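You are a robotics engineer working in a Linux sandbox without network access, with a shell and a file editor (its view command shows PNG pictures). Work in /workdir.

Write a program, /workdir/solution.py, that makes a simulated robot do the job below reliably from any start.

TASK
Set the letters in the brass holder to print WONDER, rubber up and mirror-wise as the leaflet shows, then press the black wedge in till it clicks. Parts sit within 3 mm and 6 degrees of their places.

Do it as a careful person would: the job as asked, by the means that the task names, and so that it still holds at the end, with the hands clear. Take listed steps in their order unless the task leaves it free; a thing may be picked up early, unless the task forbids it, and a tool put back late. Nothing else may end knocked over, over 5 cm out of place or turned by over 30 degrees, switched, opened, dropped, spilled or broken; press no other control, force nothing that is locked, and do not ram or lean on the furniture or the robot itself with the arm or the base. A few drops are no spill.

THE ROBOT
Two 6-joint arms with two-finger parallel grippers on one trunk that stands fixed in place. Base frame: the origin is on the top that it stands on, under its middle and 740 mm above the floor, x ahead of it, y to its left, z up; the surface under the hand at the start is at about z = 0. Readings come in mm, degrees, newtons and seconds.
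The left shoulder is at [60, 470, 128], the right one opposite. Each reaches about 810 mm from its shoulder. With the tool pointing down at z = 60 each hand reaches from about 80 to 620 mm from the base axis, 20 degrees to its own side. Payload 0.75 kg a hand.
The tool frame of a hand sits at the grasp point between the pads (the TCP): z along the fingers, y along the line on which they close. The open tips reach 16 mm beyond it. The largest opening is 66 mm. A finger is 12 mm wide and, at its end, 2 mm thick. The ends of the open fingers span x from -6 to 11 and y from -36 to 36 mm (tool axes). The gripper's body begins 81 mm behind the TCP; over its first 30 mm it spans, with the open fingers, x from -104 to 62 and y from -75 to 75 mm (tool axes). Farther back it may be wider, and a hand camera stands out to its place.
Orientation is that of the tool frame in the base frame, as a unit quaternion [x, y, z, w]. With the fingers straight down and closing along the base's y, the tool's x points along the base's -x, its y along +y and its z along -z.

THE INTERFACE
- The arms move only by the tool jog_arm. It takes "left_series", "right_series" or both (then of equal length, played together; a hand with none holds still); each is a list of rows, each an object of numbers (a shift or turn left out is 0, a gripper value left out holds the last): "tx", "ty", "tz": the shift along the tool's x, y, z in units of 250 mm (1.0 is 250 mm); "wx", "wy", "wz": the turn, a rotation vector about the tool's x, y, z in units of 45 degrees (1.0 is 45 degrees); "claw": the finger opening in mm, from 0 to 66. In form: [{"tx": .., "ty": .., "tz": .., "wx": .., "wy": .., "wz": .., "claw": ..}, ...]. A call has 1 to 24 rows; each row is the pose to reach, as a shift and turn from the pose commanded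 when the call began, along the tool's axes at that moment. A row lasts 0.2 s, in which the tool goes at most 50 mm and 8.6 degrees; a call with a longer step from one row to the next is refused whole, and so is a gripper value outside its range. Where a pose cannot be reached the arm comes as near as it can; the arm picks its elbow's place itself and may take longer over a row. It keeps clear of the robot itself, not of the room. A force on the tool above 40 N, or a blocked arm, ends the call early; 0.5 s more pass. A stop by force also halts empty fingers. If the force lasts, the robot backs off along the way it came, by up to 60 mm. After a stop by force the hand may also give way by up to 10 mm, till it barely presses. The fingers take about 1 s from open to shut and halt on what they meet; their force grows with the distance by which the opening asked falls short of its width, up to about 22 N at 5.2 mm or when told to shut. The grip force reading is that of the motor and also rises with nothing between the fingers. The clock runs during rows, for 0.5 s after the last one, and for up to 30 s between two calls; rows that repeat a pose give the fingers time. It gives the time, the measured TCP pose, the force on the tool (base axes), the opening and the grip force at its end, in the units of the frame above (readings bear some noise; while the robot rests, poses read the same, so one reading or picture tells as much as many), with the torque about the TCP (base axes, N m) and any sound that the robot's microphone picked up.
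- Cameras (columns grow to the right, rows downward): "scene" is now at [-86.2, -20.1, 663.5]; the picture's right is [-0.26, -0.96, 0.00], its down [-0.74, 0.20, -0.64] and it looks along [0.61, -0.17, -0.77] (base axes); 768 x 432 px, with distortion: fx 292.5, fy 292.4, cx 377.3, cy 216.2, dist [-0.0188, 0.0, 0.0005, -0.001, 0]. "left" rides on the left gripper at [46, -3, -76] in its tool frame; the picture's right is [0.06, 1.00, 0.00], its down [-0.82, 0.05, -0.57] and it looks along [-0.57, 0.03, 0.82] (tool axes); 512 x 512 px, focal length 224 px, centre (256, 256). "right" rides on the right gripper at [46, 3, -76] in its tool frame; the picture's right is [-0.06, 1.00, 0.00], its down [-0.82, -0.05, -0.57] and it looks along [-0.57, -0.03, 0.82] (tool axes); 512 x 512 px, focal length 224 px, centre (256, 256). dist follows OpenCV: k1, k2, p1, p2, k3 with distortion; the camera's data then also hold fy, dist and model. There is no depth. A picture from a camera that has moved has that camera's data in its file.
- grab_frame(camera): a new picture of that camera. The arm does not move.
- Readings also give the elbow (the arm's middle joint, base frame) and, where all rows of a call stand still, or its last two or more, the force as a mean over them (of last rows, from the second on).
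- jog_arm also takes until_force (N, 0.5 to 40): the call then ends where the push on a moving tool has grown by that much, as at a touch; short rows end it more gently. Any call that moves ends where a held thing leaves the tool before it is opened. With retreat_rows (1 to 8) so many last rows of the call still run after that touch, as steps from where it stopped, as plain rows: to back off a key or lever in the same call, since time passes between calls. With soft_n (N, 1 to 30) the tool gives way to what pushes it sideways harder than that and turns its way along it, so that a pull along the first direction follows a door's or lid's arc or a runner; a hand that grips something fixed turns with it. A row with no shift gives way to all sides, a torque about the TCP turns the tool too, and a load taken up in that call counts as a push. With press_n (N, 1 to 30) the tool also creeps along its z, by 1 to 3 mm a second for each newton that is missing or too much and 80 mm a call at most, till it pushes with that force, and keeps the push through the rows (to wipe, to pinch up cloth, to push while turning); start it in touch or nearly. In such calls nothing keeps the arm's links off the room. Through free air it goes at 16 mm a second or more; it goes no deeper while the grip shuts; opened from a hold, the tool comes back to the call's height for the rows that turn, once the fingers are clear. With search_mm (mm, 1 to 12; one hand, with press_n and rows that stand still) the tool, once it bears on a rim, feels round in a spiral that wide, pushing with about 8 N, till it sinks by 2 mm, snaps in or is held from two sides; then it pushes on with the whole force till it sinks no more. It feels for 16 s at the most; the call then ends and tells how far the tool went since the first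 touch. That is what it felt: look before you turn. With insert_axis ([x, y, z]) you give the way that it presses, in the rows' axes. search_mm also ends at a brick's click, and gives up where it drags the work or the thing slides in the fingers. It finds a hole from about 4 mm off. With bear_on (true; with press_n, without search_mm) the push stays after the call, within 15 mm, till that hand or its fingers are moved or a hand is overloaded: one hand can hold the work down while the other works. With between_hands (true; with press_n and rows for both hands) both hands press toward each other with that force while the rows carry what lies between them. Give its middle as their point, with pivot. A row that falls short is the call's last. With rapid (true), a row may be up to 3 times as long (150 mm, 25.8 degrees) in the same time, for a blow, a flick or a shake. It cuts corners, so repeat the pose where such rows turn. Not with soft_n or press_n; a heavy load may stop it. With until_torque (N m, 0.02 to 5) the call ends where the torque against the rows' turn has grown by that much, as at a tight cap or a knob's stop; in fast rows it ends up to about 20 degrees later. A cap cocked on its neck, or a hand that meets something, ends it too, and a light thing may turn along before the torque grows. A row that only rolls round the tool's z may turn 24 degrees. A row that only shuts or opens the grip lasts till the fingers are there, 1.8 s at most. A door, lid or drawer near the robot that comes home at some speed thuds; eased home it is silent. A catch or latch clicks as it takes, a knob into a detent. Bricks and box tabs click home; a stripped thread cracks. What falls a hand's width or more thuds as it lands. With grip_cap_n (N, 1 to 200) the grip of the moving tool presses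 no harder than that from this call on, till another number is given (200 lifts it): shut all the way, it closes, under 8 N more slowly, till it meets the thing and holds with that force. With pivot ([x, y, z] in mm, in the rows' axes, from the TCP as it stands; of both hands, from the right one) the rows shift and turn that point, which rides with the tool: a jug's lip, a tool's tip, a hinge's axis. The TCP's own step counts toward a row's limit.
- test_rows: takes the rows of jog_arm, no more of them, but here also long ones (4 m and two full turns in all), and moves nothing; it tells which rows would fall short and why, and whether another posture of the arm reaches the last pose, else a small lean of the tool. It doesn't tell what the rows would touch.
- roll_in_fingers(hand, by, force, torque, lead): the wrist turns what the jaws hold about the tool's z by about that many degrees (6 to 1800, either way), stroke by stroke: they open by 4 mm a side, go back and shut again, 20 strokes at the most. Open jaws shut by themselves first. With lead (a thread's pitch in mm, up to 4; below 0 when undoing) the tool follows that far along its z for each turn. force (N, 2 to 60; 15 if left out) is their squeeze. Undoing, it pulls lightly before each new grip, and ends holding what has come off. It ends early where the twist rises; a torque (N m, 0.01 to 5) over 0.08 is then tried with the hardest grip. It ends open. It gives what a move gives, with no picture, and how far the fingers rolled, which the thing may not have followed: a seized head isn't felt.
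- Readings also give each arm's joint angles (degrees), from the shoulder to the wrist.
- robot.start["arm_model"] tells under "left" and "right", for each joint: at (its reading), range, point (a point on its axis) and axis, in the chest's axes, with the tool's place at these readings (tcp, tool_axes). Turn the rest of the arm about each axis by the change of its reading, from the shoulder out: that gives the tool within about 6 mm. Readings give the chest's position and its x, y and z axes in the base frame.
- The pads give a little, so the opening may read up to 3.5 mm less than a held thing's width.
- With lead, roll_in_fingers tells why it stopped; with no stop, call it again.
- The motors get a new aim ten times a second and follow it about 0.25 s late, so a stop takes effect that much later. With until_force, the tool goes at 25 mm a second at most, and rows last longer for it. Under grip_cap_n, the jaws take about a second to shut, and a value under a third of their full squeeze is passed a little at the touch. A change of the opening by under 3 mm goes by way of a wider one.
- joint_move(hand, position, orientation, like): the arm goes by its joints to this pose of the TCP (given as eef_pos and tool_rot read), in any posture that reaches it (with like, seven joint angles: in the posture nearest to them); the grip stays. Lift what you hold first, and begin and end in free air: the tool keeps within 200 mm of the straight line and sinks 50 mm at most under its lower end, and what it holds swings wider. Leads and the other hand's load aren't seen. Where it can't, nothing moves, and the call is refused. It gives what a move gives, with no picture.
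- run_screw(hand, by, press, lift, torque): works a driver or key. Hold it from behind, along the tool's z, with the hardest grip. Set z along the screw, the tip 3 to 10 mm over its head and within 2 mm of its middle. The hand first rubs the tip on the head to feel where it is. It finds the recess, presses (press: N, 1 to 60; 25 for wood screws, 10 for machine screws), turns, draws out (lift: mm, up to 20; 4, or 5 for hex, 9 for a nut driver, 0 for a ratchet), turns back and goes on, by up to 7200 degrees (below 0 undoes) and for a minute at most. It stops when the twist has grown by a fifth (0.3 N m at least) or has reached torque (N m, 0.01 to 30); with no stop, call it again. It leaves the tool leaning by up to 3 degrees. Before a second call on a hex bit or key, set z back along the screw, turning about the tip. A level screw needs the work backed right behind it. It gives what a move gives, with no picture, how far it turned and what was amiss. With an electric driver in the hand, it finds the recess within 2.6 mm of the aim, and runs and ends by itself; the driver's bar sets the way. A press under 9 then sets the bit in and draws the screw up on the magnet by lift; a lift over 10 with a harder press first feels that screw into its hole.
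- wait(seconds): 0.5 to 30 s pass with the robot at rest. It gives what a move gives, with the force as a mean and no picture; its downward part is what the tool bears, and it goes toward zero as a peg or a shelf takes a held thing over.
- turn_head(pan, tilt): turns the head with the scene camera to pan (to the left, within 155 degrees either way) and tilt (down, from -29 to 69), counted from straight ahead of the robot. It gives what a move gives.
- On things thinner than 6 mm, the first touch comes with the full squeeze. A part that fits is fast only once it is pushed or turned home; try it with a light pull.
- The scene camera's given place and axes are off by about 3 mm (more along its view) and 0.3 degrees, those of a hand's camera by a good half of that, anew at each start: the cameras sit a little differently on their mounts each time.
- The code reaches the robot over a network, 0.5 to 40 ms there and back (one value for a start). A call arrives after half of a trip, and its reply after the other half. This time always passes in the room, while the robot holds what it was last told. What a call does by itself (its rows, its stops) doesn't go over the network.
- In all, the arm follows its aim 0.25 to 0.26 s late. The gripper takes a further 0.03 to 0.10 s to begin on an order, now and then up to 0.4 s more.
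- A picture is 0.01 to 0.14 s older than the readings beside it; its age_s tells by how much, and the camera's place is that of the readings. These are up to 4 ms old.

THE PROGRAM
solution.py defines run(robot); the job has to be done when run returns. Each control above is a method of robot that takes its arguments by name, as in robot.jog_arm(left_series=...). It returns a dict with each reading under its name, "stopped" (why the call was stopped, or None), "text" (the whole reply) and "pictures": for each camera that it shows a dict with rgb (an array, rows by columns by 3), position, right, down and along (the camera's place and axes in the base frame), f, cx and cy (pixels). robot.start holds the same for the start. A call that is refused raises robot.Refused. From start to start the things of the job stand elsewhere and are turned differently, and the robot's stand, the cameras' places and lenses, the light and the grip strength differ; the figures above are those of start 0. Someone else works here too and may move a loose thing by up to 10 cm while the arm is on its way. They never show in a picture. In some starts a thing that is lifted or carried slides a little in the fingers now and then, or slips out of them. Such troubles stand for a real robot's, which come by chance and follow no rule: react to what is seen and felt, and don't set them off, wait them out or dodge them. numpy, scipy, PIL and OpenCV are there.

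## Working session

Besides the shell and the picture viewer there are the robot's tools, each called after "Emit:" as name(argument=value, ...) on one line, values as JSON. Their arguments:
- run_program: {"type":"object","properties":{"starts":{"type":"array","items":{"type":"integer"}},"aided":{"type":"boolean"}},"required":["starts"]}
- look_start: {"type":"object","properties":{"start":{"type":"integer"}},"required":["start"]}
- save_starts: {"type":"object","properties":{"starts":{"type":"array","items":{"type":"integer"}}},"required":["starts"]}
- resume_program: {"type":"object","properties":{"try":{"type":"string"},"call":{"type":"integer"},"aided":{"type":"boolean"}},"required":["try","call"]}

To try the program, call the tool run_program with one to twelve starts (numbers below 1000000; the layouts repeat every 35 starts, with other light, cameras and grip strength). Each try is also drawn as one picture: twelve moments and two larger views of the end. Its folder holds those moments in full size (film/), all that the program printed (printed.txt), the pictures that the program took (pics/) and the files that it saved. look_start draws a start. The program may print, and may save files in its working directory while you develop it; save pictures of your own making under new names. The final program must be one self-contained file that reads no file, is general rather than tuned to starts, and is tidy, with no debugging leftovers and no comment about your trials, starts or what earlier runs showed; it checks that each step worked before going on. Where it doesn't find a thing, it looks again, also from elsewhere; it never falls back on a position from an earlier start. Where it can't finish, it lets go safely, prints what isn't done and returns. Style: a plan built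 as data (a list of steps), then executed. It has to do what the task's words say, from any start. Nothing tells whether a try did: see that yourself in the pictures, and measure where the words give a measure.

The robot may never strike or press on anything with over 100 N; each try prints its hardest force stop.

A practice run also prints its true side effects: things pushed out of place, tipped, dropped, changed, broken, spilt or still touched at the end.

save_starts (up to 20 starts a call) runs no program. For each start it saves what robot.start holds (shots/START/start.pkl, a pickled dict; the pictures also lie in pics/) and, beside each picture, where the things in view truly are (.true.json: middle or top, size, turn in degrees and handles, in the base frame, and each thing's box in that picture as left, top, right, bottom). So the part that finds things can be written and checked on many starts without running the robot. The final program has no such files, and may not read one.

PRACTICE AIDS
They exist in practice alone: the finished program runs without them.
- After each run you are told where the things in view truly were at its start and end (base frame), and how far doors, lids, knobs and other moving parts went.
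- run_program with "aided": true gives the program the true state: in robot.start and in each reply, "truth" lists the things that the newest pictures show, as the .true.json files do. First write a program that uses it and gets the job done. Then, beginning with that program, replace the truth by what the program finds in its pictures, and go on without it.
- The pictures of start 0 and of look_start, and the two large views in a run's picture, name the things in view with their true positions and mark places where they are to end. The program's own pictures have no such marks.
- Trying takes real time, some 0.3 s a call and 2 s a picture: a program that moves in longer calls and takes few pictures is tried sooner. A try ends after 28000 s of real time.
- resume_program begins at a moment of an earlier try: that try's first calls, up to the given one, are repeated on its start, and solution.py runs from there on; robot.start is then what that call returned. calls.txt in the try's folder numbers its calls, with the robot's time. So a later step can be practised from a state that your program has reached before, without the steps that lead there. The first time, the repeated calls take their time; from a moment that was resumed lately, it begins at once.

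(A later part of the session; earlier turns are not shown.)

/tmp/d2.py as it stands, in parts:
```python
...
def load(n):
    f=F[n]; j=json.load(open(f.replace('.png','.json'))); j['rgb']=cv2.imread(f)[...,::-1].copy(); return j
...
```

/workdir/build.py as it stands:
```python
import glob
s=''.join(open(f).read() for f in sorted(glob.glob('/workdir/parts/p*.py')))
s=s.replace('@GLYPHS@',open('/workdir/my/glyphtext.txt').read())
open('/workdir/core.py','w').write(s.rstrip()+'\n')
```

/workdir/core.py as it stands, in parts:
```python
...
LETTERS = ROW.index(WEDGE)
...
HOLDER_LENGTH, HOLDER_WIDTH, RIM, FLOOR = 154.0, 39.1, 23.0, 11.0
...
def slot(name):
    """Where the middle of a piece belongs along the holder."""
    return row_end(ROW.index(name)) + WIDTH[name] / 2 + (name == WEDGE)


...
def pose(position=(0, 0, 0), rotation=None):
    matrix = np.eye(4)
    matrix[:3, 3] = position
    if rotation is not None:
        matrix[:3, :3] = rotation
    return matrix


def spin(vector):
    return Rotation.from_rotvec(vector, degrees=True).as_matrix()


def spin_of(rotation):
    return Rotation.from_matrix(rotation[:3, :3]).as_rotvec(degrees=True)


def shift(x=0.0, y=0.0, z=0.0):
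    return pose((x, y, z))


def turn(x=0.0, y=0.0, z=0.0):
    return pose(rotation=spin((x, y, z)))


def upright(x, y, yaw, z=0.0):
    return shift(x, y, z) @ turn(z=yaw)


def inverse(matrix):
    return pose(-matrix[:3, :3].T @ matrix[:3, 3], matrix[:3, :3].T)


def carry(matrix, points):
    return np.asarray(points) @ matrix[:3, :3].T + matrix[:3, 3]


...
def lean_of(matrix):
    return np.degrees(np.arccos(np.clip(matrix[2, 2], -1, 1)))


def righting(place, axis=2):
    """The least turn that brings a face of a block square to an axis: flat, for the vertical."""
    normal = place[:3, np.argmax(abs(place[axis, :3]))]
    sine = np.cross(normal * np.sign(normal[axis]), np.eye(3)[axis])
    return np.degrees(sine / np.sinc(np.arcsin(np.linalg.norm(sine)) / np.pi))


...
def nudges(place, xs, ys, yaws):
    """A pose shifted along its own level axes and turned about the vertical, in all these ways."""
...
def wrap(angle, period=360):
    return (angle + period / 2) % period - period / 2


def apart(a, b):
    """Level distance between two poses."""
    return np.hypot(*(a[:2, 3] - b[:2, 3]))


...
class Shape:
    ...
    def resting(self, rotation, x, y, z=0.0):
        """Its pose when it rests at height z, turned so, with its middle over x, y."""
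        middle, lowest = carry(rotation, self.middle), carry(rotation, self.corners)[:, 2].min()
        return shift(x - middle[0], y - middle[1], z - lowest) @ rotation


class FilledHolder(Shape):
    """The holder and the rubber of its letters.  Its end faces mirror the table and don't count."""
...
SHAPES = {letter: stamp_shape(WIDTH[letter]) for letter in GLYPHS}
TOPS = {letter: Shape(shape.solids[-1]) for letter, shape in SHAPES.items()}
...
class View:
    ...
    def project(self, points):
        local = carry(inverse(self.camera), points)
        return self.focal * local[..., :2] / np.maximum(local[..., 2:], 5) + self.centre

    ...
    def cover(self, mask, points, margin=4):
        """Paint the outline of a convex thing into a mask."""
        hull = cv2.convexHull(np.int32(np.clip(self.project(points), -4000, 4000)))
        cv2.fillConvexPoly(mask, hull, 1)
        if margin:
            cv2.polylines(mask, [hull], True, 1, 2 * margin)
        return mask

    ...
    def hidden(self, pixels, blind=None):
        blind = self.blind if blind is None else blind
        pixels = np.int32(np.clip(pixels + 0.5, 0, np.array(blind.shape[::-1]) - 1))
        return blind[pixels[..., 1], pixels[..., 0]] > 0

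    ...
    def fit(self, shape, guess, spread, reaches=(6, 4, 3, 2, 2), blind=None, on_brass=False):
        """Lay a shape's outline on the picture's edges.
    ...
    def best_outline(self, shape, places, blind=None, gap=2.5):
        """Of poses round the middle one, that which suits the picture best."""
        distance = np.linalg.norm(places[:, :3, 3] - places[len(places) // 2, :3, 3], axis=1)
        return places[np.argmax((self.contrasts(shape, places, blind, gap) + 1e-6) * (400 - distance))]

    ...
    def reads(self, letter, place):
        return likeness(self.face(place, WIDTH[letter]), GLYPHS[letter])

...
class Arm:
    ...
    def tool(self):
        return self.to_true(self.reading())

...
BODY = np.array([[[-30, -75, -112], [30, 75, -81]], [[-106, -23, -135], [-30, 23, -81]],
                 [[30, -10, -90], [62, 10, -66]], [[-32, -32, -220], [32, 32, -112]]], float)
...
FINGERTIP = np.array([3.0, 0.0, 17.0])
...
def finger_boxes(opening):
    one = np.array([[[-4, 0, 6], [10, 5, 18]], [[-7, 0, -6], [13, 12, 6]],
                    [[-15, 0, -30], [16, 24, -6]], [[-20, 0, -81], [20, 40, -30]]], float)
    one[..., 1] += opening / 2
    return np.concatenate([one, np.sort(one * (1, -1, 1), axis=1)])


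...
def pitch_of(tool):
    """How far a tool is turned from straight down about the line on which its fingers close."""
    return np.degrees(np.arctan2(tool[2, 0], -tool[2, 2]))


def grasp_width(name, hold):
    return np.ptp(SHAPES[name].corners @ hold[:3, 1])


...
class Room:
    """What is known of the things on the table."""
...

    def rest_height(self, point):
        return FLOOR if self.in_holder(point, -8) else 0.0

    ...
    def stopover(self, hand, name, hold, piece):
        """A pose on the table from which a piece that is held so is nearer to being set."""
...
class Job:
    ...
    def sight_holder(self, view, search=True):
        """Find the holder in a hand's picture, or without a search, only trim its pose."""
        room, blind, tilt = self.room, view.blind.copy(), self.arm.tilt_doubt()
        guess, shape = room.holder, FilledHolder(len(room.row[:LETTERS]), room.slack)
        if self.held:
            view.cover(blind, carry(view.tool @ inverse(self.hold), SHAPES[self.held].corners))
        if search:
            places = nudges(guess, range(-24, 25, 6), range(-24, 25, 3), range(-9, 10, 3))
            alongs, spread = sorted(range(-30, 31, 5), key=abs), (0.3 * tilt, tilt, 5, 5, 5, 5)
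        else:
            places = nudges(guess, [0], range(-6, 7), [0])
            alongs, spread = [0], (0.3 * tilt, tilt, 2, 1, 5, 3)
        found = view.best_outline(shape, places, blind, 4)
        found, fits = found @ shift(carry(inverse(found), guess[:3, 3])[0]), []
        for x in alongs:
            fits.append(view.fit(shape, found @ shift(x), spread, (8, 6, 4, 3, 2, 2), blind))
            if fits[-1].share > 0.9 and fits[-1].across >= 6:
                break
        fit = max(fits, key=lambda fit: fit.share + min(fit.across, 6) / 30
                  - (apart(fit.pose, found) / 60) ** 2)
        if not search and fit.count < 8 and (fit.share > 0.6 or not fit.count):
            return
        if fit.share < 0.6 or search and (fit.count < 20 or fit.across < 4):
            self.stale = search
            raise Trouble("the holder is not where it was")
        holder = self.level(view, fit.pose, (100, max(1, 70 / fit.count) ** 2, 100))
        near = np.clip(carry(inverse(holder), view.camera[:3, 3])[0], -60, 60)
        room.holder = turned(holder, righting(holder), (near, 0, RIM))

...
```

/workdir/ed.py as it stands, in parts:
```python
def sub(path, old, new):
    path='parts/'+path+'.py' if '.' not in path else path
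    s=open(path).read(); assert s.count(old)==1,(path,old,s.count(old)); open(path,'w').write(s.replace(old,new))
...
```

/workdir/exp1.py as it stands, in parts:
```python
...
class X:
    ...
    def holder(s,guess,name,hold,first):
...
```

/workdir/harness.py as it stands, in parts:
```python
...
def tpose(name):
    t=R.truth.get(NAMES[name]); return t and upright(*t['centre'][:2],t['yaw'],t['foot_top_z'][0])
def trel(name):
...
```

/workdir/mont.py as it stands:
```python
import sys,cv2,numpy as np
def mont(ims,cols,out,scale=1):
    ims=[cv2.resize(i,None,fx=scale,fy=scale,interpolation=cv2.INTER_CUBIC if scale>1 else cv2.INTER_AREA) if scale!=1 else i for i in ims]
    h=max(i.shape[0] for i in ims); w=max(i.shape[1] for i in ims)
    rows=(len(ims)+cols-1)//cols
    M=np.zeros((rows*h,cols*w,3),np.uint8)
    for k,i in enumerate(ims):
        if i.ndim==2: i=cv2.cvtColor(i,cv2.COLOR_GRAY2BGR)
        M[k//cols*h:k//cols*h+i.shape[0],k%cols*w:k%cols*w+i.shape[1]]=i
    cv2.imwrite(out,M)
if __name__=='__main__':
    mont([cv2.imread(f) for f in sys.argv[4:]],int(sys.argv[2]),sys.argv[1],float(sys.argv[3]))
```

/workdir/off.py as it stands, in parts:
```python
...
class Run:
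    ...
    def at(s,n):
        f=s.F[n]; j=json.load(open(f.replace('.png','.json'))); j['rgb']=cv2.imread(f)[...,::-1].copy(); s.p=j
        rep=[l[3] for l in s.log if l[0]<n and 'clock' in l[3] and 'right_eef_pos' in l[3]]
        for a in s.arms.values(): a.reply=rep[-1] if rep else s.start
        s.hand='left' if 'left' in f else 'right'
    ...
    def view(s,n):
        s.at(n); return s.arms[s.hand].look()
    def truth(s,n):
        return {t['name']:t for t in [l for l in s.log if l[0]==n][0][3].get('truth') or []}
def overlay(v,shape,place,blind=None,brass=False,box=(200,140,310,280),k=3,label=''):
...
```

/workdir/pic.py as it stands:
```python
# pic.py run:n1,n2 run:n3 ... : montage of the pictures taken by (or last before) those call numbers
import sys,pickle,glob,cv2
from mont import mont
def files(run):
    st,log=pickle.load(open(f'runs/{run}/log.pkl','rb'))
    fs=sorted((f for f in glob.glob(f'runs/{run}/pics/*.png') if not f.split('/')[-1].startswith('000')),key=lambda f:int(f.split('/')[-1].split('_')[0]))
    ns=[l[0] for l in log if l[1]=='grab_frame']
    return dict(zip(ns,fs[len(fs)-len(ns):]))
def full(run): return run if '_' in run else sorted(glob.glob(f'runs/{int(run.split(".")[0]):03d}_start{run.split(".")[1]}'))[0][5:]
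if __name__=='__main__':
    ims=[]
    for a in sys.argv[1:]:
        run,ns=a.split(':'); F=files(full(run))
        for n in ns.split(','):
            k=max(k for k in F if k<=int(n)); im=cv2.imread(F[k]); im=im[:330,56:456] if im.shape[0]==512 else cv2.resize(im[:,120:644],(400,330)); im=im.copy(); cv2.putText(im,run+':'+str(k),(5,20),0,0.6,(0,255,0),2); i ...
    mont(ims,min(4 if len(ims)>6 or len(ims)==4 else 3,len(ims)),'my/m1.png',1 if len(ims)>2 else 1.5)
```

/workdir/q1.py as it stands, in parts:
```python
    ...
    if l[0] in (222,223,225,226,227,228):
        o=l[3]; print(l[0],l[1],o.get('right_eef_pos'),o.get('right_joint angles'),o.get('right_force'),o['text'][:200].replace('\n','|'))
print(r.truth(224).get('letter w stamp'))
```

View /workdir/my/m1.png

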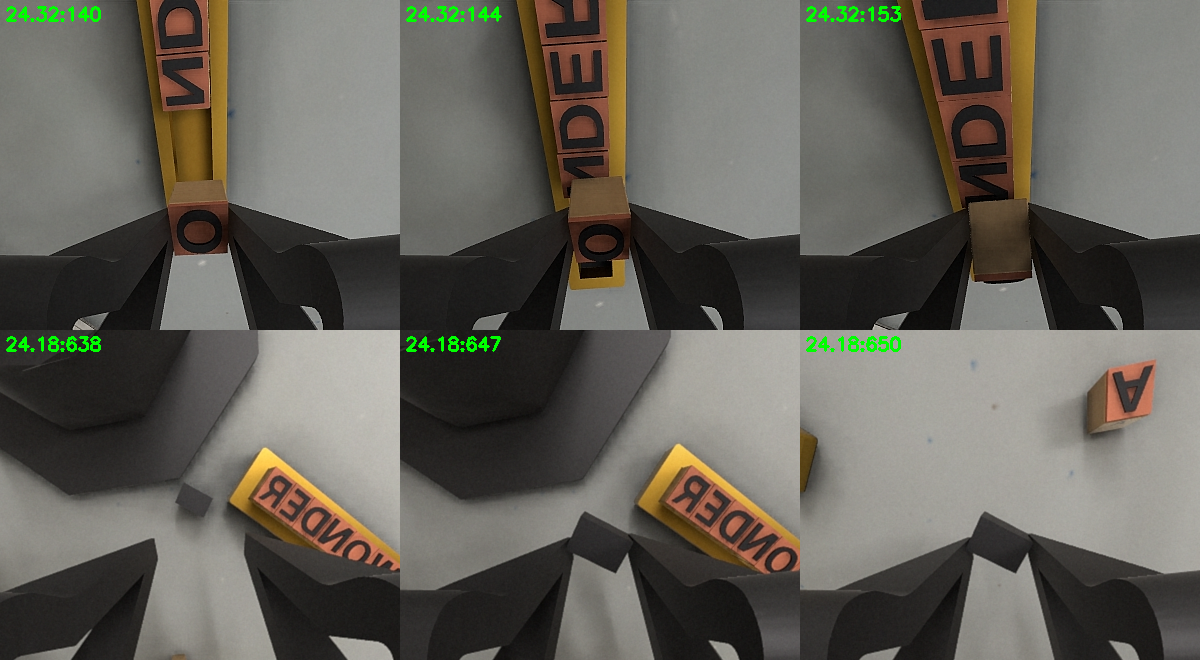

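```bash
cd /workdir; cat q7.py; cat > r1.py <<'E'
from off import *
import core
r=Run('24.32'); REC=pickle.load(open(f'runs/{r.run}/rec.pkl','rb'))
for n,name,a,k,s in REC:
    if name=='sight_holder' and n in (114,140):
        v=r.view(n); v.camera=s['camera']; v.tool=s['tool']
        blind=v.blind.copy(); v.cover(blind, carry(v.tool@inverse(s['hold']), SHAPES[s['held']].corners))
        guess,shape=s['holder'],FilledHolder(len(s['row']),s['slack'])
        places = nudges(guess, range(-24, 25, 6), range(-24, 25, 3), range(-9, 10, 3))
        found=v.best_outline(shape,places,blind,4); found=found @ shift(carry(inverse(found), guess[:3, 3])[0])
        print(n,s['row'],s['slack'],s['tilt'])
        ims=[]
        for x in sorted(range(-30,31,5),key=abs):
            f=v.fit(shape,found@shift(x),(0.3*s['tilt'],s['tilt'],5,5,5,5),(8,6,4,3,2,2),blind)
            print(x,'%.2f %d %d'%f[1:],(inverse(guess)@f.pose)[:3,3],['%.2f'%v.reads(l,f.pose@shift(slot(l)+s['slack'],0,FLOOR)) for l in s['row']])
            if x in(0,-20) : ims.append(overlay(v,shape,f.pose,blind,box=(170,0,320,200),label=str(x)))
        mont(ims,2,f'my/m{n}.png',1)
print([ (n,name,s['hold'][:3,3],spin_of(s['hold'])) for n,name,a,k,s in REC[-3:]])
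E
python3 r1.py
```

```text
# replay sight_holder on recorded states
from off import *
import glob
class J(Job):
    def __init__(s): pass
    def level(s,view,place,spread): s.raw=place; return place
def replay(run,only=None):
  r=Run(run); rec=pickle.load(open(f'runs/{r.run}/rec.pkl','rb'))
  for i,(n,name,a,k,st) in enumerate(rec):
    if name=='sight_holder' and (not only or n in only):
        v=r.view(n); v.camera=st['camera']; v.tool=st['tool']
        j=J(); j.room=Room(r.arms); j.arm=r.arms[r.hand]; j.arm.tilt_doubt=lambda: st['tilt']; j.held,j.hold=st['held'],st['hold']; j.room.holder=st['holder']; j.room.row=st['row']; j.room.slack=st['slack']; j.raw=None
        nxt=[q[4]['holder'] for q in rec[i+1:i+2]]
        try: j.sight_holder(v,*a,**k); res='ok' if j.raw is not None else 'skip'
        except Trouble as t: res='FAIL'
        d=carry(inverse(st['holder']),j.room.holder[:3,3]); e=carry(inverse(nxt[0]),j.room.holder[:3,3]) if nxt else np.zeros(3)
        if res!='ok' or abs(e[:2]).max()>2: print(run,n,a,st['held'],res,'moved',d,'vs old result',e)
if __name__=='__main__':
  for run in sys.argv[1:]: replay(run)
114 ['R', 'E', 'D'] 0.5000000000000426 0.5
0 0.86 133 31 [ 1.  -1.4 -0.5] ['0.73', '0.92', '0.89']
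-5 0.66 107 5 [-3.9 -1.4 -0.8] ['-0.04', '0.18', '-0.14']
5 0.78 107 10 [ 4.6 -1.8 -2.8] ['-0.12', '0.12', '-0.22']
-10 0.62 95 1 [-11.5  -1.3  -0.9] ['-0.21', '0.00', '-0.10']
10 0.71 98 3 [ 5.8 -1.5 -0.8] ['-0.13', '0.11', '-0.25']
-15 0.66 97 3 [-14.6  -1.3  -0.8] ['0.02', '0.46', '0.16']
15 0.73 87 8 [14.9 -1.6 -0.7] ['0.45', '0.05', '-0.05']
-20 0.67 95 7 [-17.4  -1.3  -0.9] ['-0.33', '0.14', '0.44']
20 0.72 83 9 [17.3 -1.6 -0.8] ['0.30', '0.20', '-0.21']
-25 0.64 87 6 [-21.7  -1.3  -0.8] ['0.43', '0.36', '0.39']
25 0.62 63 3 [25.7 -1.7 -0.7] ['-0.08', '-0.01', '0.34']
-30 0.63 76 4 [-29.9  -1.2  -0.8] ['0.28', '-0.26', '0.17']
30 0.70 56 7 [30.6 -1.8 -0.7] ['0.08', '-0.20', '0.20']
140 ['R', 'E', 'D', 'N'] 0.0 0.5
0 0.79 96 8 [ 1.1 -2.5  0.4] ['0.26', '-0.07', '0.78', '0.84']
-5 0.79 92 5 [-4.2 -2.5  0.3] ['0.23', '0.02', '-0.04', '-0.09']
5 0.71 90 0 [ 5.  -2.5  0.4] ['0.22', '-0.12', '-0.04', '-0.10']
-10 0.77 85 1 [-10.   -2.4   0.3] ['0.11', '0.12', '0.03', '0.03']
10 0.70 91 0 [10.  -2.5  0.4] ['0.24', '-0.16', '0.04', '-0.07']
-15 0.90 93 8 [-17.   -2.4   0.2] ['-0.07', '0.25', '-0.02', '0.22']
15 0.67 91 0 [15.  -2.5  0.4] ['0.25', '-0.21', '-0.13', '-0.09']
-20 0.88 88 9 [-18.9  -2.4   0.2] ['-0.11', '0.25', '-0.04', '0.23']
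20 0.69 95 0 [20.  -2.5  0.4] ['0.25', '0.47', '0.15', '-0.23']
-25 0.85 80 7 [-24.2  -2.4   0.1] ['-0.14', '0.16', '-0.02', '0.19']
25 0.64 96 0 [25.  -2.6  0.4] ['0.21', '0.22', '-0.06', '-0.31']
-30 0.89 74 2 [-30.9  -2.4   0.1] ['-0.08', '0.06', '0.04', '0.29']
30 0.61 95 0 [30.  -2.6  0.4] ['-0.03', '-0.11', '0.14', '-0.32']
[(144, 'sight_hold', array([ 3.3,  0.3, 31. ]), array([   0. , -179.7,    1. ])), (144, 'sight_holder', array([ 0.7, -0.2, 27.8]), array([  0.9, 167.6,   1.1])), (153, 'sight_hold', array([ 0.7, -0.2, 27.8]), array([  0.9, 167.6,   1.1]))]
```

View /workdir/my/m140.png

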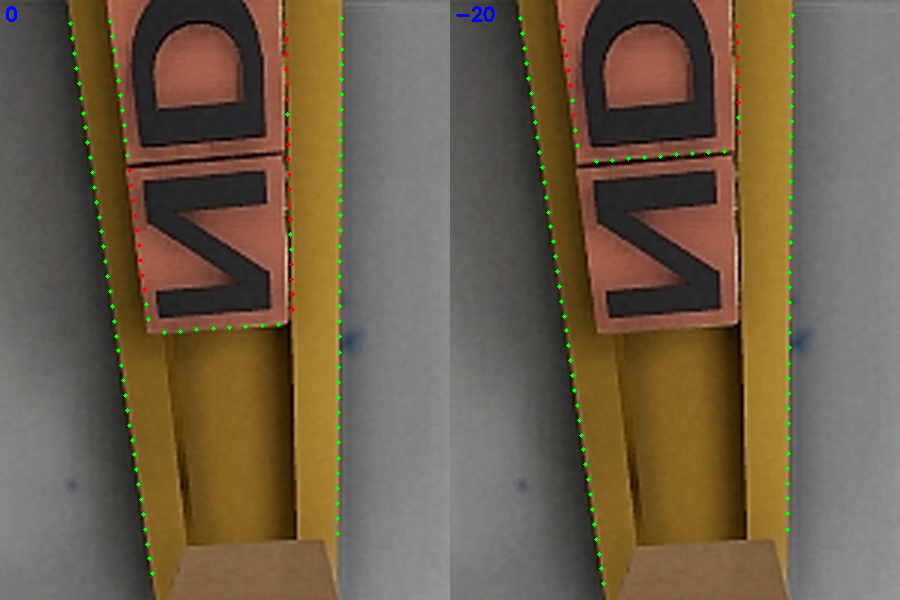

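```bash
cd /workdir; cat plan1.py | head -40; grep -h "settle left" runs/02[24]_start*/res.txt | awk '{print $5,$7}' | sort -n | tail -20; cat > r2.py <<'E'
from off import *
r=Run('24.32'); REC=pickle.load(open(f'runs/{r.run}/rec.pkl','rb'))
s=REC[-1][4]; d=pose((-3.8,0.1,13.5),spin((0.1,36.4,0.5))); hold=inverse(d)@s['hold']
print(hold, pitch_of(hold), carry(hold,FINGERTIP))
for a in r.arms.values(): a.can_take=lambda t:True
room=Room(r.arms); room.holder=s['holder']; room.row=s['row']; room.leaflet=upright(540,-200,0)
piece=s['tool']@inverse(hold); print(lean_of(piece))
print(room.stopover('right','O',hold,piece))
rests = [piece @ turn(*hold[:3, 1] * angle) for angle in (0, 90, -90)]
rests = [pose(rotation=spin(righting(rest)) @ rest[:3, :3]) for rest in rests]
print([(lean_of(x),pitch_of(x@hold)) for x in rests])
rest=rests[0];pitch=pitch_of(rest@hold);rest = rest @ turn(*hold[:3, 1] * (np.clip(pitch, -40, 36) - pitch))
g=SHAPES['O'].resting(rest,280,-100); t=g@hold; print(t,pitch_of(t))
boxes = np.concatenate([BODY, finger_boxes(35)]);corners = carry(t, boxes[:, np.indices((2, 2, 2)).reshape(3, 8).T, range(3)]); print(corners[...,2].min(1))
E
python3 r2.py
```

```text
import sys,pickle,time; from core import *; from tab import truth
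np.set_printoptions(suppress=True,precision=1,linewidth=200)
NAMES={c:f'letter {c.lower()} stamp' for c in 'WONDERAS'}; NAMES['wedge']='locking wedge'
class A:
    def can_take(s,t): return True
def room_for(s):
    T=truth(s); st=pickle.load(open(f'shots/{s}/start.pkl','rb')); room=Room({h:A() for h in SIDE})
    p=st['pictures']['scene']; room.map_bounds(View(p,camera_pose(p)))
    h=T['brass letter holder']; room.holder=upright(*h['centre'][:2],h['yaw'])
    for n,k in NAMES.items():
        if k in T: room.pieces[n]=upright(*T[k]['centre'][:2],T[k]['yaw'])
    return room
if __name__=='__main__':
  for s in map(int,sys.argv[1:]):
    room=room_for(s); out=[]; t=time.time()
    for name in ROW:
        if name not in room.pieces: out.append(name+'?'); room.row.append(name); continue
        txt=name[0]
        for k in range(5):
            piece=room.pieces[name]; way=room.best_pick(name,piece)
            if way is None: txt+=' NOPICK'; break
            hand,hold,direct=way; txt+=' %s%.0f'%(hand[0],pitch_of(hold)); hold=gripped(name,hold); del room.pieces[name]
            if direct:
                st=room.setting(hand,name,hold,8); txt+='(%.1f,%.0f)'%(st.cost,st.end-slot(name)); room.slack=st.end-slot(name); break
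            goal=room.stopover(hand,name,hold,piece)
            if goal is None: txt+=' NOROOM'; break
            room.note(name,goal); room.stopovers.append(name); txt+='>'
        else: txt+=' LOOP'
        room.pieces.pop(name,None); room.row.append(name); out.append(txt)
    print(s,'|'.join(out),'%.0fs'%(time.time()-t),flush=True)
2.1 1.3
2.3 1.0
2.3 1.0
2.3 1.3
2.4 2.0
2.6 2.0
2.8 1.3
2.8 1.3
2.9 2.0
3.1 2.5
3.3 2.0
3.5 2.0
3.9 2.5
4.1 2.5
6.0 1.0
7.1 1.0
8.1 2.0
8.2 1.0
8.7 2.0
8.8 2.0
[[-0.7  0.   0.8 -4.8]
 [ 0.   1.   0.  -0.3]
 [-0.8  0.  -0.7 14.2]
 [ 0.   0.   0.   1. ]] -48.84363816443518 [ 6.  -0.1  0.7]
36.01392857568188
None
[(np.float64(0.0), np.float64(-48.843638164435404)), (np.float64(89.99999999999977), np.float64(41.14909941788498)), (np.float64(90.00000000000023), np.float64(-138.85090058211503))]
[[  -0.4   -0.8    0.3  277.6]
 [  -0.6    0.5    0.5 -104.2]
 [  -0.6    0.    -0.8   16.4]
 [   0.     0.     0.     1. ]] -39.99999999999999
[46.4 85.9 15.5 69.7 -3.5  3.8 11.  26.8 -4.2  2.9 10.  25.5]
```

```bash
cd /workdir; cat > r3.py <<'E'
from off import *
import glob
for d in sorted(glob.glob('runs/02[0-4]_start*')+glob.glob('runs/019_start*')):
    try: REC=pickle.load(open(d+'/rec.pkl','rb')); st,log=pickle.load(open(d+'/log.pkl','rb'))
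    except Exception as e: continue
    for a,b in zip(REC,REC[1:]):
        if a[1]=='sight_piece' and b[1]=='sight_hold':
            m=inverse(a[2][1])@a[4]['tool']; sk=wrap(np.degrees(np.arctan2(m[0,1],m[1,1])),90)
            rep=[l[3] for l in log if l[0]<b[0] and 'right_grip_width' in l[3]][-1]
            if abs(sk)>7: print(d,a[0],a[2][0],'skew %.0f'%sk,'w',min(rep['right_grip_width'],rep['left_grip_width']),'expected %.1f'%grasp_width(a[2][0],b[4]['hold']))
E
python3 r3.py; grep -B3 -A3 -E "settle left [6-9]" runs/02[24]_start*/res.txt | cut -c1-190 | grep -v start32 | head -40; awk '/insert O/{f=1} /pick W/{f=0} f' runs/024_start18/res.txt | cut -c1-200
```

```text
runs/022_start28 120 R skew -30 w 15.4 expected 16.2
runs/024_start18 643 wedge skew -30 w 24.7 expected 22.0
runs/024_start31 350 wedge skew 15 w 21.1 expected 22.0
runs/024_start18/res.txt-210   193  insert O cost 0.0 slack 0 entry 8
runs/024_start18/res.txt-212   194     fit sight_holder 0.76 n100 a0 [-0.   0.1  0.5] [-0.   0.1 -0.1]
runs/024_start18/res.txt-212   194   sight_holder -> piece [47.1 -0.6 61. ] [ 0.  -0.3  0. ] TRUE O dxyz [27.5 -0.7 62. ] yaw 0 tilt 1
runs/024_start18/res.txt:215   199     settle left 8.7 of 2.0 after 2
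runs/024_start18/res.txt-216   199     SLID [-3.8 -0.4  2.7] [-1.1  9.6  0. ] {'on_brass': True}
runs/024_start18/res.txt-216   199     fit sight_holder 0.73 n114 a8 [ 0.8  0.2 -1.2] [0.1 0.1 0. ]
runs/024_start18/res.txt-216   199   sight_holder -> piece [ 9.6 -0.4 40.5] [3.8 7.9 0.7] TRUE O dxyz [-3.8 -1.3 39. ] yaw 1 tilt 8
runs/024_start18/res.txt:220   204     settle left 6.0 of 1.0 after 4
runs/024_start18/res.txt-221   206     push piece [13.3  3.3 26.2] [ 4.7 -1.7  0.5] F [11.  -0.8 16.7] w 20.8
runs/024_start18/res.txt-222   207     push piece [ 8.1  1.5 26.8] [ 4.8 -0.9  0.2] F [9.4 2.  5.7] w 20.8
runs/024_start18/res.txt-223   209     push piece [10.8 -0.1 27.2] [-0.1 -1.  -0.2] F [ 9.1 -0.3 14.8] w 20.8
--
runs/024_start29/res.txt-365   687  insert W cost 2.0 slack 0 entry 8
runs/024_start29/res.txt-367   690   sight_holder -> piece [18.3  2.5 49.1] [-0.9 -0.8  1. ] TRUE W dxyz [16.7  2.5 50. ] yaw 1 tilt 2
runs/024_start29/res.txt-369   693     settle left 3.5 of 2.0 after 2
runs/024_start29/res.txt:371   695     settle left 8.1 of 2.0 after 2
runs/024_start29/res.txt-372   695   sight_holder -> piece [ 8.9  3.9 21.4] [ 4.3 -0.4 -0.2] TRUE W dxyz [ 7.5  1.8 22. ] yaw 0 tilt 4
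runs/024_start29/res.txt:376   700     settle left 7.1 of 1.0 after 4
runs/024_start29/res.txt-377   702     push piece [ 6.6  2.9 19.6] [ 4.7 -0.2  0. ] F [ 0.7 -3.6  1.5] w 20.9
runs/024_start29/res.txt-378   703     push piece [ 9.6  0.5 13.5] [ 4.5 -0.  -0.3] F [-3.   7.5 -0.4] w 20.9
runs/024_start29/res.txt-379   706     push piece [9.2 0.1 9.1] [-0.5 -0.4 -0.1] F [ 3.9 -7.8  8.3] w 20.9
--
210   193  insert O cost 0.0 slack 0 entry 8
212   194     fit sight_holder 0.76 n100 a0 [-0.   0.1  0.5] [-0.   0.1 -0.1]
212   194   sight_holder -> piece [47.1 -0.6 61. ] [ 0.  -0.3  0. ] TRUE O dxyz [27.5 -0.7 62. ] yaw 0 tilt 1
215   199     settle left 8.7 of 2.0 after 2
216   199     SLID [-3.8 -0.4  2.7] [-1.1  9.6  0. ] {'on_brass': True}
216   199     fit sight_holder 0.73 n114 a8 [ 0.8  0.2 -1.2] [0.1 0.1 0. ]
216   199   sight_holder -> piece [ 9.6 -0.4 40.5] [3.8 7.9 0.7] TRUE O dxyz [-3.8 -1.3 39. ] yaw 1 tilt 8
220   204     settle left 6.0 of 1.0 after 4
221   206     push piece [13.3  3.3 26.2] [ 4.7 -1.7  0.5] F [11.  -0.8 16.7] w 20.8
222   207     push piece [ 8.1  1.5 26.8] [ 4.8 -0.9  0.2] F [9.4 2.  5.7] w 20.8
223   209     push piece [10.8 -0.1 27.2] [-0.1 -1.  -0.2] F [ 9.1 -0.3 14.8] w 20.8
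224   209     SLID [-9.9  0.1 12. ] [ 0.9 48.1  0.1] {'on_brass': True}
224   209   !! insert the O does not go down into the channel
224   209  recover 
225   211  put_down O
230   218     push piece [170.4  60.7   6.8] [-4.8 17.3 28.6] F [ 1.4 -0.4  0.5] w 20.8
231   218     push piece [170.2  60.    5.3] [-5.7 17.4 28.4] F [ 0.5 -0.1  0.1] w 20.8
232   220     push piece [170.2  60.2   1. ] [-4.9 17.5 28.2] F [-1.5  0.4 -0.4] w 20.8
233   220     push piece [170.4  60.4  -0.4] [-5.5 17.8 28.1] F [ 2.2 -0.9 -0.9] w 20.8
234   222     push piece [169.3  60.5  -2.6] [-4.8 17.6 28.6] F [-3.5  0.2  5.9] w 20.8
235   223     push piece [171.4  60.8  -2.5] [-5.9 17.5 27.7] F [ 4.8 -0.8  5.1] w 20.8
238   227  put_down -> S(344,-469,93) wedge(168,-423,146) A(272,-73,-87) W(389,-77,164) O(290,-150,79) strangers [(80, -607)]
238   227  pick O
242   235   study -> S(344,-469,93) wedge(168,-423,146) A(273,-71,-87) W(389,-77,164) O(311,-162,79) strangers [(80, -607)] off [-0.1 -0.4 -0.4  5.7 -0.8 -0.2]
242   235   sight_piece -> [ 311.6 -162.4   -5.9] [ 0.  -0.  79.9] true [ 302. -160.    0.] [ 0.  0. 78.]
244   238   sight_piece -> [ 308.9 -163.2   -4.6] [ 0.   0.  79.7] true [ 302. -160.    0.] [ 0.  0. 78.]
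248   243  pick -> O right w 20.8 direct 1 hold [-2.8 -0.1 32.8] pitch -0
248   243  insert O cost 0.0 slack 0 entry 8
251   249   sight_holder -> piece [25.6  3.1 60.9] [   0.6   -0.2 -179.7] TRUE O dxyz [17.8  2.8 62. ] yaw 0 tilt 1
254   252   sight_holder -> piece [ 7.3 -4.4 28.9] [  0.1   7.6 179.5] TRUE O dxyz [-1.1 -3.  29. ] yaw 0 tilt 5
258   257     push piece [ 7.9 -4.  21. ] [   0.5   -8.1 -179.8] F [-0.3 -0.3 10.3] w 20.8
259   258     push piece [ 8.4  1.5 20.8] [   0.5   -7.1 -179.7] F [ 0.7 -0.2 -0.8] w 20.8
260   259     push piece [ 6.9  1.4 17. ] [  0.1   0.5 179.9] F [-1.5 -1.  -1.5] w 20.8
261   261     push piece [7.4 1.6 9.2] [  0.1  -0.1 179.8] F [-0.2 -0.1  0.5] w 20.8
262   264     push piece [ 1.4  1.3 11.2] [   1.3    0.  -179.9] F [ 8.3 -0.6  1.5] w 20.8
267   271  sight_holder -> [ 226.9 -332.4   -2.3] [-0.  -0.  50.8] 
267   271  check_row -> slack 0.0 TRUE O dxyz [ 0.6 -0.2 11. ] yaw 0 tilt 0
```

```bash
cd /workdir; cat ed.py; cp -r parts my/parts_ctx7a; cat > e2.py <<'E'
from ed import *
sub('p5','''        found = view.best_outline(shape, places, blind, 4)
        found, fits = found @ shift(carry(inverse(found), guess[:3, 3])[0]), []
        for x in alongs:
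            fits.append(view.fit(shape, found @ shift(x), spread, (8, 6, 4, 3, 2, 2), blind))
            if fits[-1].share > 0.9 and fits[-1].across >= 6:
                break
        fit = max(fits, key=lambda fit: fit.share + min(fit.across, 6) / 30
                  - (apart(fit.pose, found) / 60) ** 2)
''','''        found = view.best_outline(shape, places, blind, 4)
        found, fits = found @ shift(carry(inverse(found), guess[:3, 3])[0]), []
        for x in alongs:
            fit = view.fit(shape, found @ shift(x), spread, (8, 6, 4, 3, 2, 2), blind)
            merit = fit.share + min(fit.across, 6) / 30 + room.legibility(view, fit.pose, blind) / 2
            fits.append((merit - (apart(fit.pose, found) / 60) ** 2, fit))
            if merit > 1.39:
                break
        _, fit = max(fits, key=lambda pair: pair[0])
''')
sub('p4','''    def rest_height(self, point):''','''    def legibility(self, view, holder, blind):
        """How well the letters of the row read if the holder lies so; fair if none is in view."""
        matches = []
        for letter in self.row[:LETTERS]:
            seat = holder @ inverse(self.holder) @ self.seat(letter)
            if not view.hidden(view.project(carry(seat, TOPS[letter].corners)), blind).any():
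                matches.append(view.reads(letter, seat))
        return np.mean(matches or 0.6)

    def rest_height(self, point):''')
E
python3 e2.py; python3 build.py; cat > q7.py <<'E'
# replay sight_holder on recorded states; compare with the truth (held piece relative to the holder)
from off import *
import glob
NAMES={c:f'letter {c.lower()} stamp' for c in 'WONDERAS'}; NAMES['wedge']='locking wedge'; NAMES['holder']='brass letter holder'
def tp(T,n):
    t=T.get(NAMES[n]); return t and upright(*t['centre'][:2],t['yaw'],t['foot_top_z'][0])
class J(Job):
    def __init__(s): pass
    def level(s,view,place,spread): s.raw=place; return place
def replay(run,only=None,lim=2.5):
  r=Run(run); rec=pickle.load(open(f'runs/{r.run}/rec.pkl','rb')); out=[]
  for i,(n,name,a,k,st) in enumerate(rec):
    if name=='sight_holder' and (not only or n in only):
        v=r.view(n); v.camera=st['camera']; v.tool=st['tool']
        j=J(); j.room=Room(r.arms); j.arm=r.arms[r.hand]; j.arm.tilt_doubt=lambda: st['tilt']; j.held,j.hold=st['held'],st['hold']; j.room.holder=st['holder']; j.room.row=st['row']; j.room.slack=st['slack']; j.raw=None
        nxt=[q[4]['holder'] for q in rec[i+1:i+2]]
        try: j.sight_holder(v,*a,**k); res='ok' if j.raw is not None else 'skip'
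        except Trouble as t: res='FAIL'
        d=carry(inverse(st['holder']),j.room.holder[:3,3]); e=carry(inverse(nxt[0]),j.room.holder[:3,3]) if nxt else np.zeros(3)
        T=r.truth(n); err=np.zeros(3)
        if st['held'] and tp(T,'holder') is not None and tp(T,st['held']) is not None and j.raw is not None:
            mid=(0,0,14); err=carry(inverse(j.raw)@v.tool@inverse(st['hold']),mid)-carry(inverse(tp(T,'holder')),T[NAMES[st['held']]]['centre']); out.append(err)
        if res!='ok' or abs(e[:2]).max()>2 or abs(err[0])>lim: print(r.run,n,a,st['held'],res,'moved',d,'vs old result',e,'ERR',err,flush=True)
  return out
if __name__=='__main__':
  out=[]
  for run in sys.argv[1:]: out+=replay(run)
  print(len(out),np.mean(out,0),np.std(out,0))
E
(python3 q7.py 24.18 24.32 24.29 24.30 24.31 24.33 24.34 24.14 > my/a.txt &  python3 q7.py $(ls -d runs/022_start* | cut -c6-) > my/b.txt; wait); cat my/a.txt my/b.txt
```

```text
def sub(path, old, new):
    path='parts/'+path+'.py' if '.' not in path else path
    s=open(path).read(); assert s.count(old)==1,(path,old,s.count(old)); open(path,'w').write(s.replace(old,new))
def cut(path, start, end, new):
    path='parts/'+path+'.py' if '.' not in path else path
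    s=open(path).read(); assert s.count(start)==1,(start,s.count(start)); a=s.index(start); b=s.index(end,a+1) if end else len(s)
    open(path,'w').write(s[:a]+new+s[b:])
024_start18 7 () None ok moved [-11.4 -25.1  -4.4] vs old result [-4.5  0.9  0.8] ERR [0. 0. 0.]
024_start18 212 (True,) O ok moved [0.9 0.1 0.5] vs old result [17.6  0.   0.1] ERR [ 1.3 -0.4 -3.1]
024_start18 216 (False,) O ok moved [ 0.8  2.1 -1.1] vs old result [-0.  0.  0.] ERR [14.6 -0.3 -1.6]
024_start18 251 (True,) O ok moved [ 9.2 -2.4  1. ] vs old result [ 5.  -0.  -0.1] ERR [ 2.3 -0.2 -3.4]
024_start18 254 (False,) O ok moved [0.2 1.1 1.3] vs old result [-0. -0.  0.] ERR [ 7.7 -0.7 -3.1]
024_start32 140 (True,) O ok moved [ 1.1 -2.6  0.4] vs old result [18.2 -0.   0.1] ERR [ 0.9 -1.5 -2.7]
024_start32 144 (False,) O ok moved [ 1.4 -2.1  0.8] vs old result [ 0. -0. -0.] ERR [18.4 -0.3 -2. ]
024_start29 129 () None ok moved [-6.8 -0.4 -0.2] vs old result [-7.  -0.2 -0.5] ERR [0. 0. 0.]
024_start29 197 () None ok moved [-2.5 -1.6  0.8] vs old result [-3.  -0.1  0.4] ERR [0. 0. 0.]
024_start29 233 () None ok moved [-6.2 -3.2 -5.2] vs old result [4.7 1.5 1.9] ERR [0. 0. 0.]
024_start29 275 (True,) O ok moved [ 1.9 13.6  6. ] vs old result [ 0.1 -0.   0.1] ERR [ 8.  -0.5 -0.9]
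024_start29 280 (False,) O ok moved [2.7 0.9 0.3] vs old result [ 0.1 -0.1  0. ] ERR [ 5.9 -0.2 -1. ]
024_start30 11 () None ok moved [  9.1 -16.7  -2.6] vs old result [-2.  -0.9  0.5] ERR [0. 0. 0.]
024_start31 8 () None ok moved [ -8.8   5.4 -16. ] vs old result [-9.  -1.1  0.1] ERR [0. 0. 0.]
024_start31 87 (False,) D ok moved [-1.6  1.7 -1.2] vs old result [-2.4  0.   0.1] ERR [ 2.8  0.5 -3.1]
024_start31 168 (False,) W ok moved [ 0.   1.9 -0.6] vs old result [-0.   0.   0.1] ERR [ 2.6  0.1 -2.3]
024_start33 247 () None ok moved [-6.4 -0.  -1. ] vs old result [-5.4 -0.  -0.4] ERR [0. 0. 0.]
024_start33 290 (False,) D ok moved [-1.8  0.6  0.8] vs old result [0.1 0.  0.1] ERR [ 2.6 -0.3 -1.1]
024_start33 320 (False,) N ok moved [-1.  -0.   0.6] vs old result [ 0.1 -0.  -0.1] ERR [ 2.9  0.1 -2.9]
024_start33 369 (True,) W ok moved [-3.6  0.4 -1.2] vs old result [-4.2  0.  -0. ] ERR [ 4.5  0.5 -2. ]
024_start14 8 () None ok moved [-7.9  3.9 -0.2] vs old result [-4.1 -2.1  1.3] ERR [0. 0. 0.]
108 [ 0.9  0.1 -2.1] [2.6 0.8 1.1]
022_start14 8 () None ok moved [-7.7  3.9 -0.2] vs old result [-4.1 -2.1  1.2] ERR [0. 0. 0.]
022_start18 7 () None ok moved [-11.6 -25.1  -4.5] vs old result [-4.7  0.9  0.8] ERR [0. 0. 0.]
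022_start20 10 () None ok moved [ 9.7 -9.2 -1.5] vs old result [ 4.  -1.1  0.2] ERR [0. 0. 0.]
022_start20 150 (True,) N ok moved [-2.3 -0.2  0.2] vs old result [-3.4 -0.   0. ] ERR [ 3.3 -0.5 -2.2]
022_start22 11 () None ok moved [-3.7 -1.4 -0.2] vs old result [ 5.6 -0.8  1.2] ERR [0. 0. 0.]
022_start24 8 () None ok moved [-2.4 -9.7 -5. ] vs old result [ 2.6 -1.4  0.6] ERR [0. 0. 0.]
022_start26 41 (False,) R ok moved [-0.1 -0.3 -0.8] vs old result [0.1 0.2 0.1] ERR [-2.8  0.4 -2.7]
022_start28 7 () None ok moved [13.8 -6.5 -2.7] vs old result [ 2.2 -1.1 -0.5] ERR [0. 0. 0.]
022_start31 8 () None ok moved [ -8.7   5.5 -15.7] vs old result [-9.1 -1.2  0.3] ERR [0. 0. 0.]
140 [ 0.   0.1 -2. ] [1.  0.5 1.2]
```

```bash
cd /workdir; sed -n '/^3[56][0-9] .*insert W/,/^39[0-9]/p' runs/024_start29/res.txt | cut -c1-200; python3 - <<'E'
from off import *
st,log=pickle.load(open('runs/024_start29/log.pkl','rb'))
for n,name,k,rep in log:
    if 366<=n<=378 and name=='jog_arm':
        h='left' if 'left_series' in k else 'right'
        print(n,h,len(k[h+'_series']),rep[h+'_eef_pos'],rep[h+'_joint angles'],rep[h+'_force'],{a:round(b*(250 if a[0]=='t' else 45),1) for a,b in k[h+'_series'][-1].items()}, rep['text'][:150].replace('\n',' | '))
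E
```

```text
365   687  insert W cost 2.0 slack 0 entry 8
367   690   sight_holder -> piece [18.3  2.5 49.1] [-0.9 -0.8  1. ] TRUE W dxyz [16.7  2.5 50. ] yaw 1 tilt 2
369   693     settle left 3.5 of 2.0 after 2
371   695     settle left 8.1 of 2.0 after 2
372   695   sight_holder -> piece [ 8.9  3.9 21.4] [ 4.3 -0.4 -0.2] TRUE W dxyz [ 7.5  1.8 22. ] yaw 0 tilt 4
376   700     settle left 7.1 of 1.0 after 4
377   702     push piece [ 6.6  2.9 19.6] [ 4.7 -0.2  0. ] F [ 0.7 -3.6  1.5] w 20.9
378   703     push piece [ 9.6  0.5 13.5] [ 4.5 -0.  -0.3] F [-3.   7.5 -0.4] w 20.9
379   706     push piece [9.2 0.1 9.1] [-0.5 -0.4 -0.1] F [ 3.9 -7.8  8.3] w 20.9
380   709     push piece [7.3 0.2 9.2] [-1.  -0.8 -0.7] F [ 10.3 -14.   13.6] w 20.9
381   714     push piece [2.1 0.7 8.9] [-0.9 -0.7 -0.6] F [  8.6 -12.3  11.2] w 20.9
387   728  sight_holder -> [431.   40.2  -1. ] [   0.    -0.  -172.6] 
387   728  check_row -> slack 0.0 TRUE W dxyz [ 0.1 -0.2 11. ] yaw 0 tilt 0
387   728  pick wedge
391   739   study -> wedge(360,-275,165) A(266,-24,-90) S(334,-402,88) strangers [(293, 232)] off [-0.  -0.5 -0.5 -0.8  0.9 -1.1]
366 left 14 [373.6, 29.0, 81.8] [54.1, 41.7, 0.0, 54.3, 1.3, 84.4, -118.8] [4.4, -5.5, 1.1] {'tx': 115.9, 'ty': 157.5, 'tz': -7.7, 'wx': -0.9, 'wy': 0.7, 'wz': 79.2} clock: 690.1 | left_eef_pos: [373.6, 29.0, 81.8] | left_tool_rot: [0.998, 0.064, -0.012, 0.003] | left_force: [4.4, -5.5, 1.1] | left_ft_torque: [0.06, 0.05, 
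368 left 4 [388.7, 32.3, 87.5] [52.6, 42.1, 0.0, 52.4, 1.3, 84.7, -120.8] [1.8, -1.2, 0.3] {'tx': 14.7, 'ty': -0.3, 'tz': 6.0, 'wx': 0.5, 'wy': -0.2, 'wz': 0.2} clock: 691.7 | left_eef_pos: [388.7, 32.3, 87.5] | left_tool_rot: [0.998, 0.059, -0.005, 0.012] | left_force: [1.8, -1.2, 0.3] | left_ft_torque: [0.04, 0.04, 
369 left 3 [384.7, 31.4, 82.1] [53.1, 42.1, 0.0, 53.3, 1.1, 84.1, -120.8] [3.0, -1.7, -0.1] {'tx': -2.0, 'ty': -0.0, 'tz': 1.6, 'wx': -0.3, 'wy': 0.3, 'wz': 0.2} clock: 692.8 | left_eef_pos: [384.7, 31.4, 82.1] | left_tool_rot: [0.998, 0.055, -0.007, 0.008] | left_force: [3.0, -1.7, -0.1] | left_ft_torque: [0.04, 0.0, 
370 left 4 [383.1, 31.7, 54.4] [52.3, 39.5, 0.0, 63.7, 3.7, 72.4, -122.1] [0.9, -1.3, 1.1] {'tx': 0.1, 'ty': -0.3, 'tz': 24.0, 'wx': -4.9, 'wy': 0.2, 'wz': -0.2} clock: 694.2 | left_eef_pos: [383.1, 31.7, 54.4] | left_tool_rot: [0.997, 0.057, -0.003, 0.05] | left_force: [0.9, -1.3, 1.1] | left_ft_torque: [-0.05, -0.12,
371 left 3 [382.6, 32.5, 54.5] [52.3, 39.4, 0.0, 63.8, 3.7, 72.5, -122.1] [0.6, -0.1, -0.7] {'tx': -0.1, 'ty': -1.1, 'tz': 0.5, 'wx': 0.3, 'wy': 0.1, 'wz': -0.0} clock: 695.3 | left_eef_pos: [382.6, 32.5, 54.5] | left_tool_rot: [0.997, 0.057, -0.004, 0.048] | left_force: [0.6, -0.1, -0.7] | left_ft_torque: [0.05, 0.0, 
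373 left 3 [383.4, 34.0, 52.6] [52.1, 39.4, 0.0, 64.2, 3.7, 72.2, -122.1] [0.4, -0.9, 0.6] {'tx': 0.4, 'ty': -1.5, 'tz': 3.0, 'wx': -0.0, 'wy': -0.1, 'wz': -0.2} clock: 696.5 | left_eef_pos: [383.4, 34.0, 52.6] | left_tool_rot: [0.997, 0.059, -0.005, 0.047] | left_force: [0.4, -0.9, 0.6] | left_ft_torque: [-0.02, -0.05
374 left 3 [382.5, 35.0, 50.7] [52.1, 39.2, 0.0, 64.9, 3.7, 71.8, -122.1] [-0.3, 0.7, -1.4] {'tx': -0.2, 'ty': -0.4, 'tz': 1.2, 'wx': -0.0, 'wy': -0.1, 'wz': 0.0} clock: 697.6 | left_eef_pos: [382.5, 35.0, 50.7] | left_tool_rot: [0.997, 0.06, -0.005, 0.047] | left_force: [-0.3, 0.7, -1.4] | left_ft_torque: [-0.05, -0.06
375 left 5 [383.3, 34.1, 53.0] [52.1, 39.2, 0.0, 64.5, 3.7, 71.9, -122.3] [-1.5, 0.4, -0.1] {'tx': 0.2, 'ty': 0.5, 'tz': -0.7, 'wx': -0.1, 'wy': 0.0, 'wz': 0.1} clock: 699.2 | left_eef_pos: [383.3, 34.1, 53.0] | left_tool_rot: [0.997, 0.057, -0.003, 0.049] | left_force: [-1.5, 0.4, -0.1] | left_ft_torque: [-0.03, -0.0
376 left 3 [383.5, 33.9, 52.9] [52.1, 39.2, 0.0, 64.6, 3.7, 71.7, -122.1] [0.2, -1.0, -0.2] {'tx': -0.1, 'ty': -0.0, 'tz': 0.0, 'wx': 0.0, 'wy': -0.0, 'wz': -0.1} clock: 700.3 | left_eef_pos: [383.5, 33.9, 52.9] | left_tool_rot: [0.997, 0.06, -0.003, 0.05] | left_force: [0.2, -1.0, -0.2] | left_ft_torque: [0.02, -0.02, 
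377 left 4 [384.6, 34.0, 52.6] [52.0, 39.2, 0.0, 64.6, 3.7, 71.5, -122.3] [-1.2, 3.5, 1.5] {'tx': 0.1, 'ty': -0.4, 'tz': 6.9, 'wx': 0.3, 'wy': -0.2, 'wz': 0.2} clock: 701.6 | left_eef_pos: [384.6, 34.0, 52.6] | left_tool_rot: [0.997, 0.059, -0.002, 0.052] | left_force: [-1.2, 3.5, 1.5] | left_ft_torque: [0.07, -0.02,
378 left 5 [381.2, 35.9, 46.5] [52.3, 38.8, 0.0, 66.5, 3.4, 70.0, -122.3] [4.0, -7.0, -0.4] {'tx': -0.2, 'ty': -5.5, 'tz': -6.3, 'wx': -0.5, 'wy': 1.0, 'wz': -0.1} clock: 703.2 | left_eef_pos: [381.2, 35.9, 46.5] | left_tool_rot: [0.997, 0.056, 0.0, 0.05] | left_force: [4.0, -7.0, -0.4] | left_ft_torque: [-0.09, 0.02, -0
```

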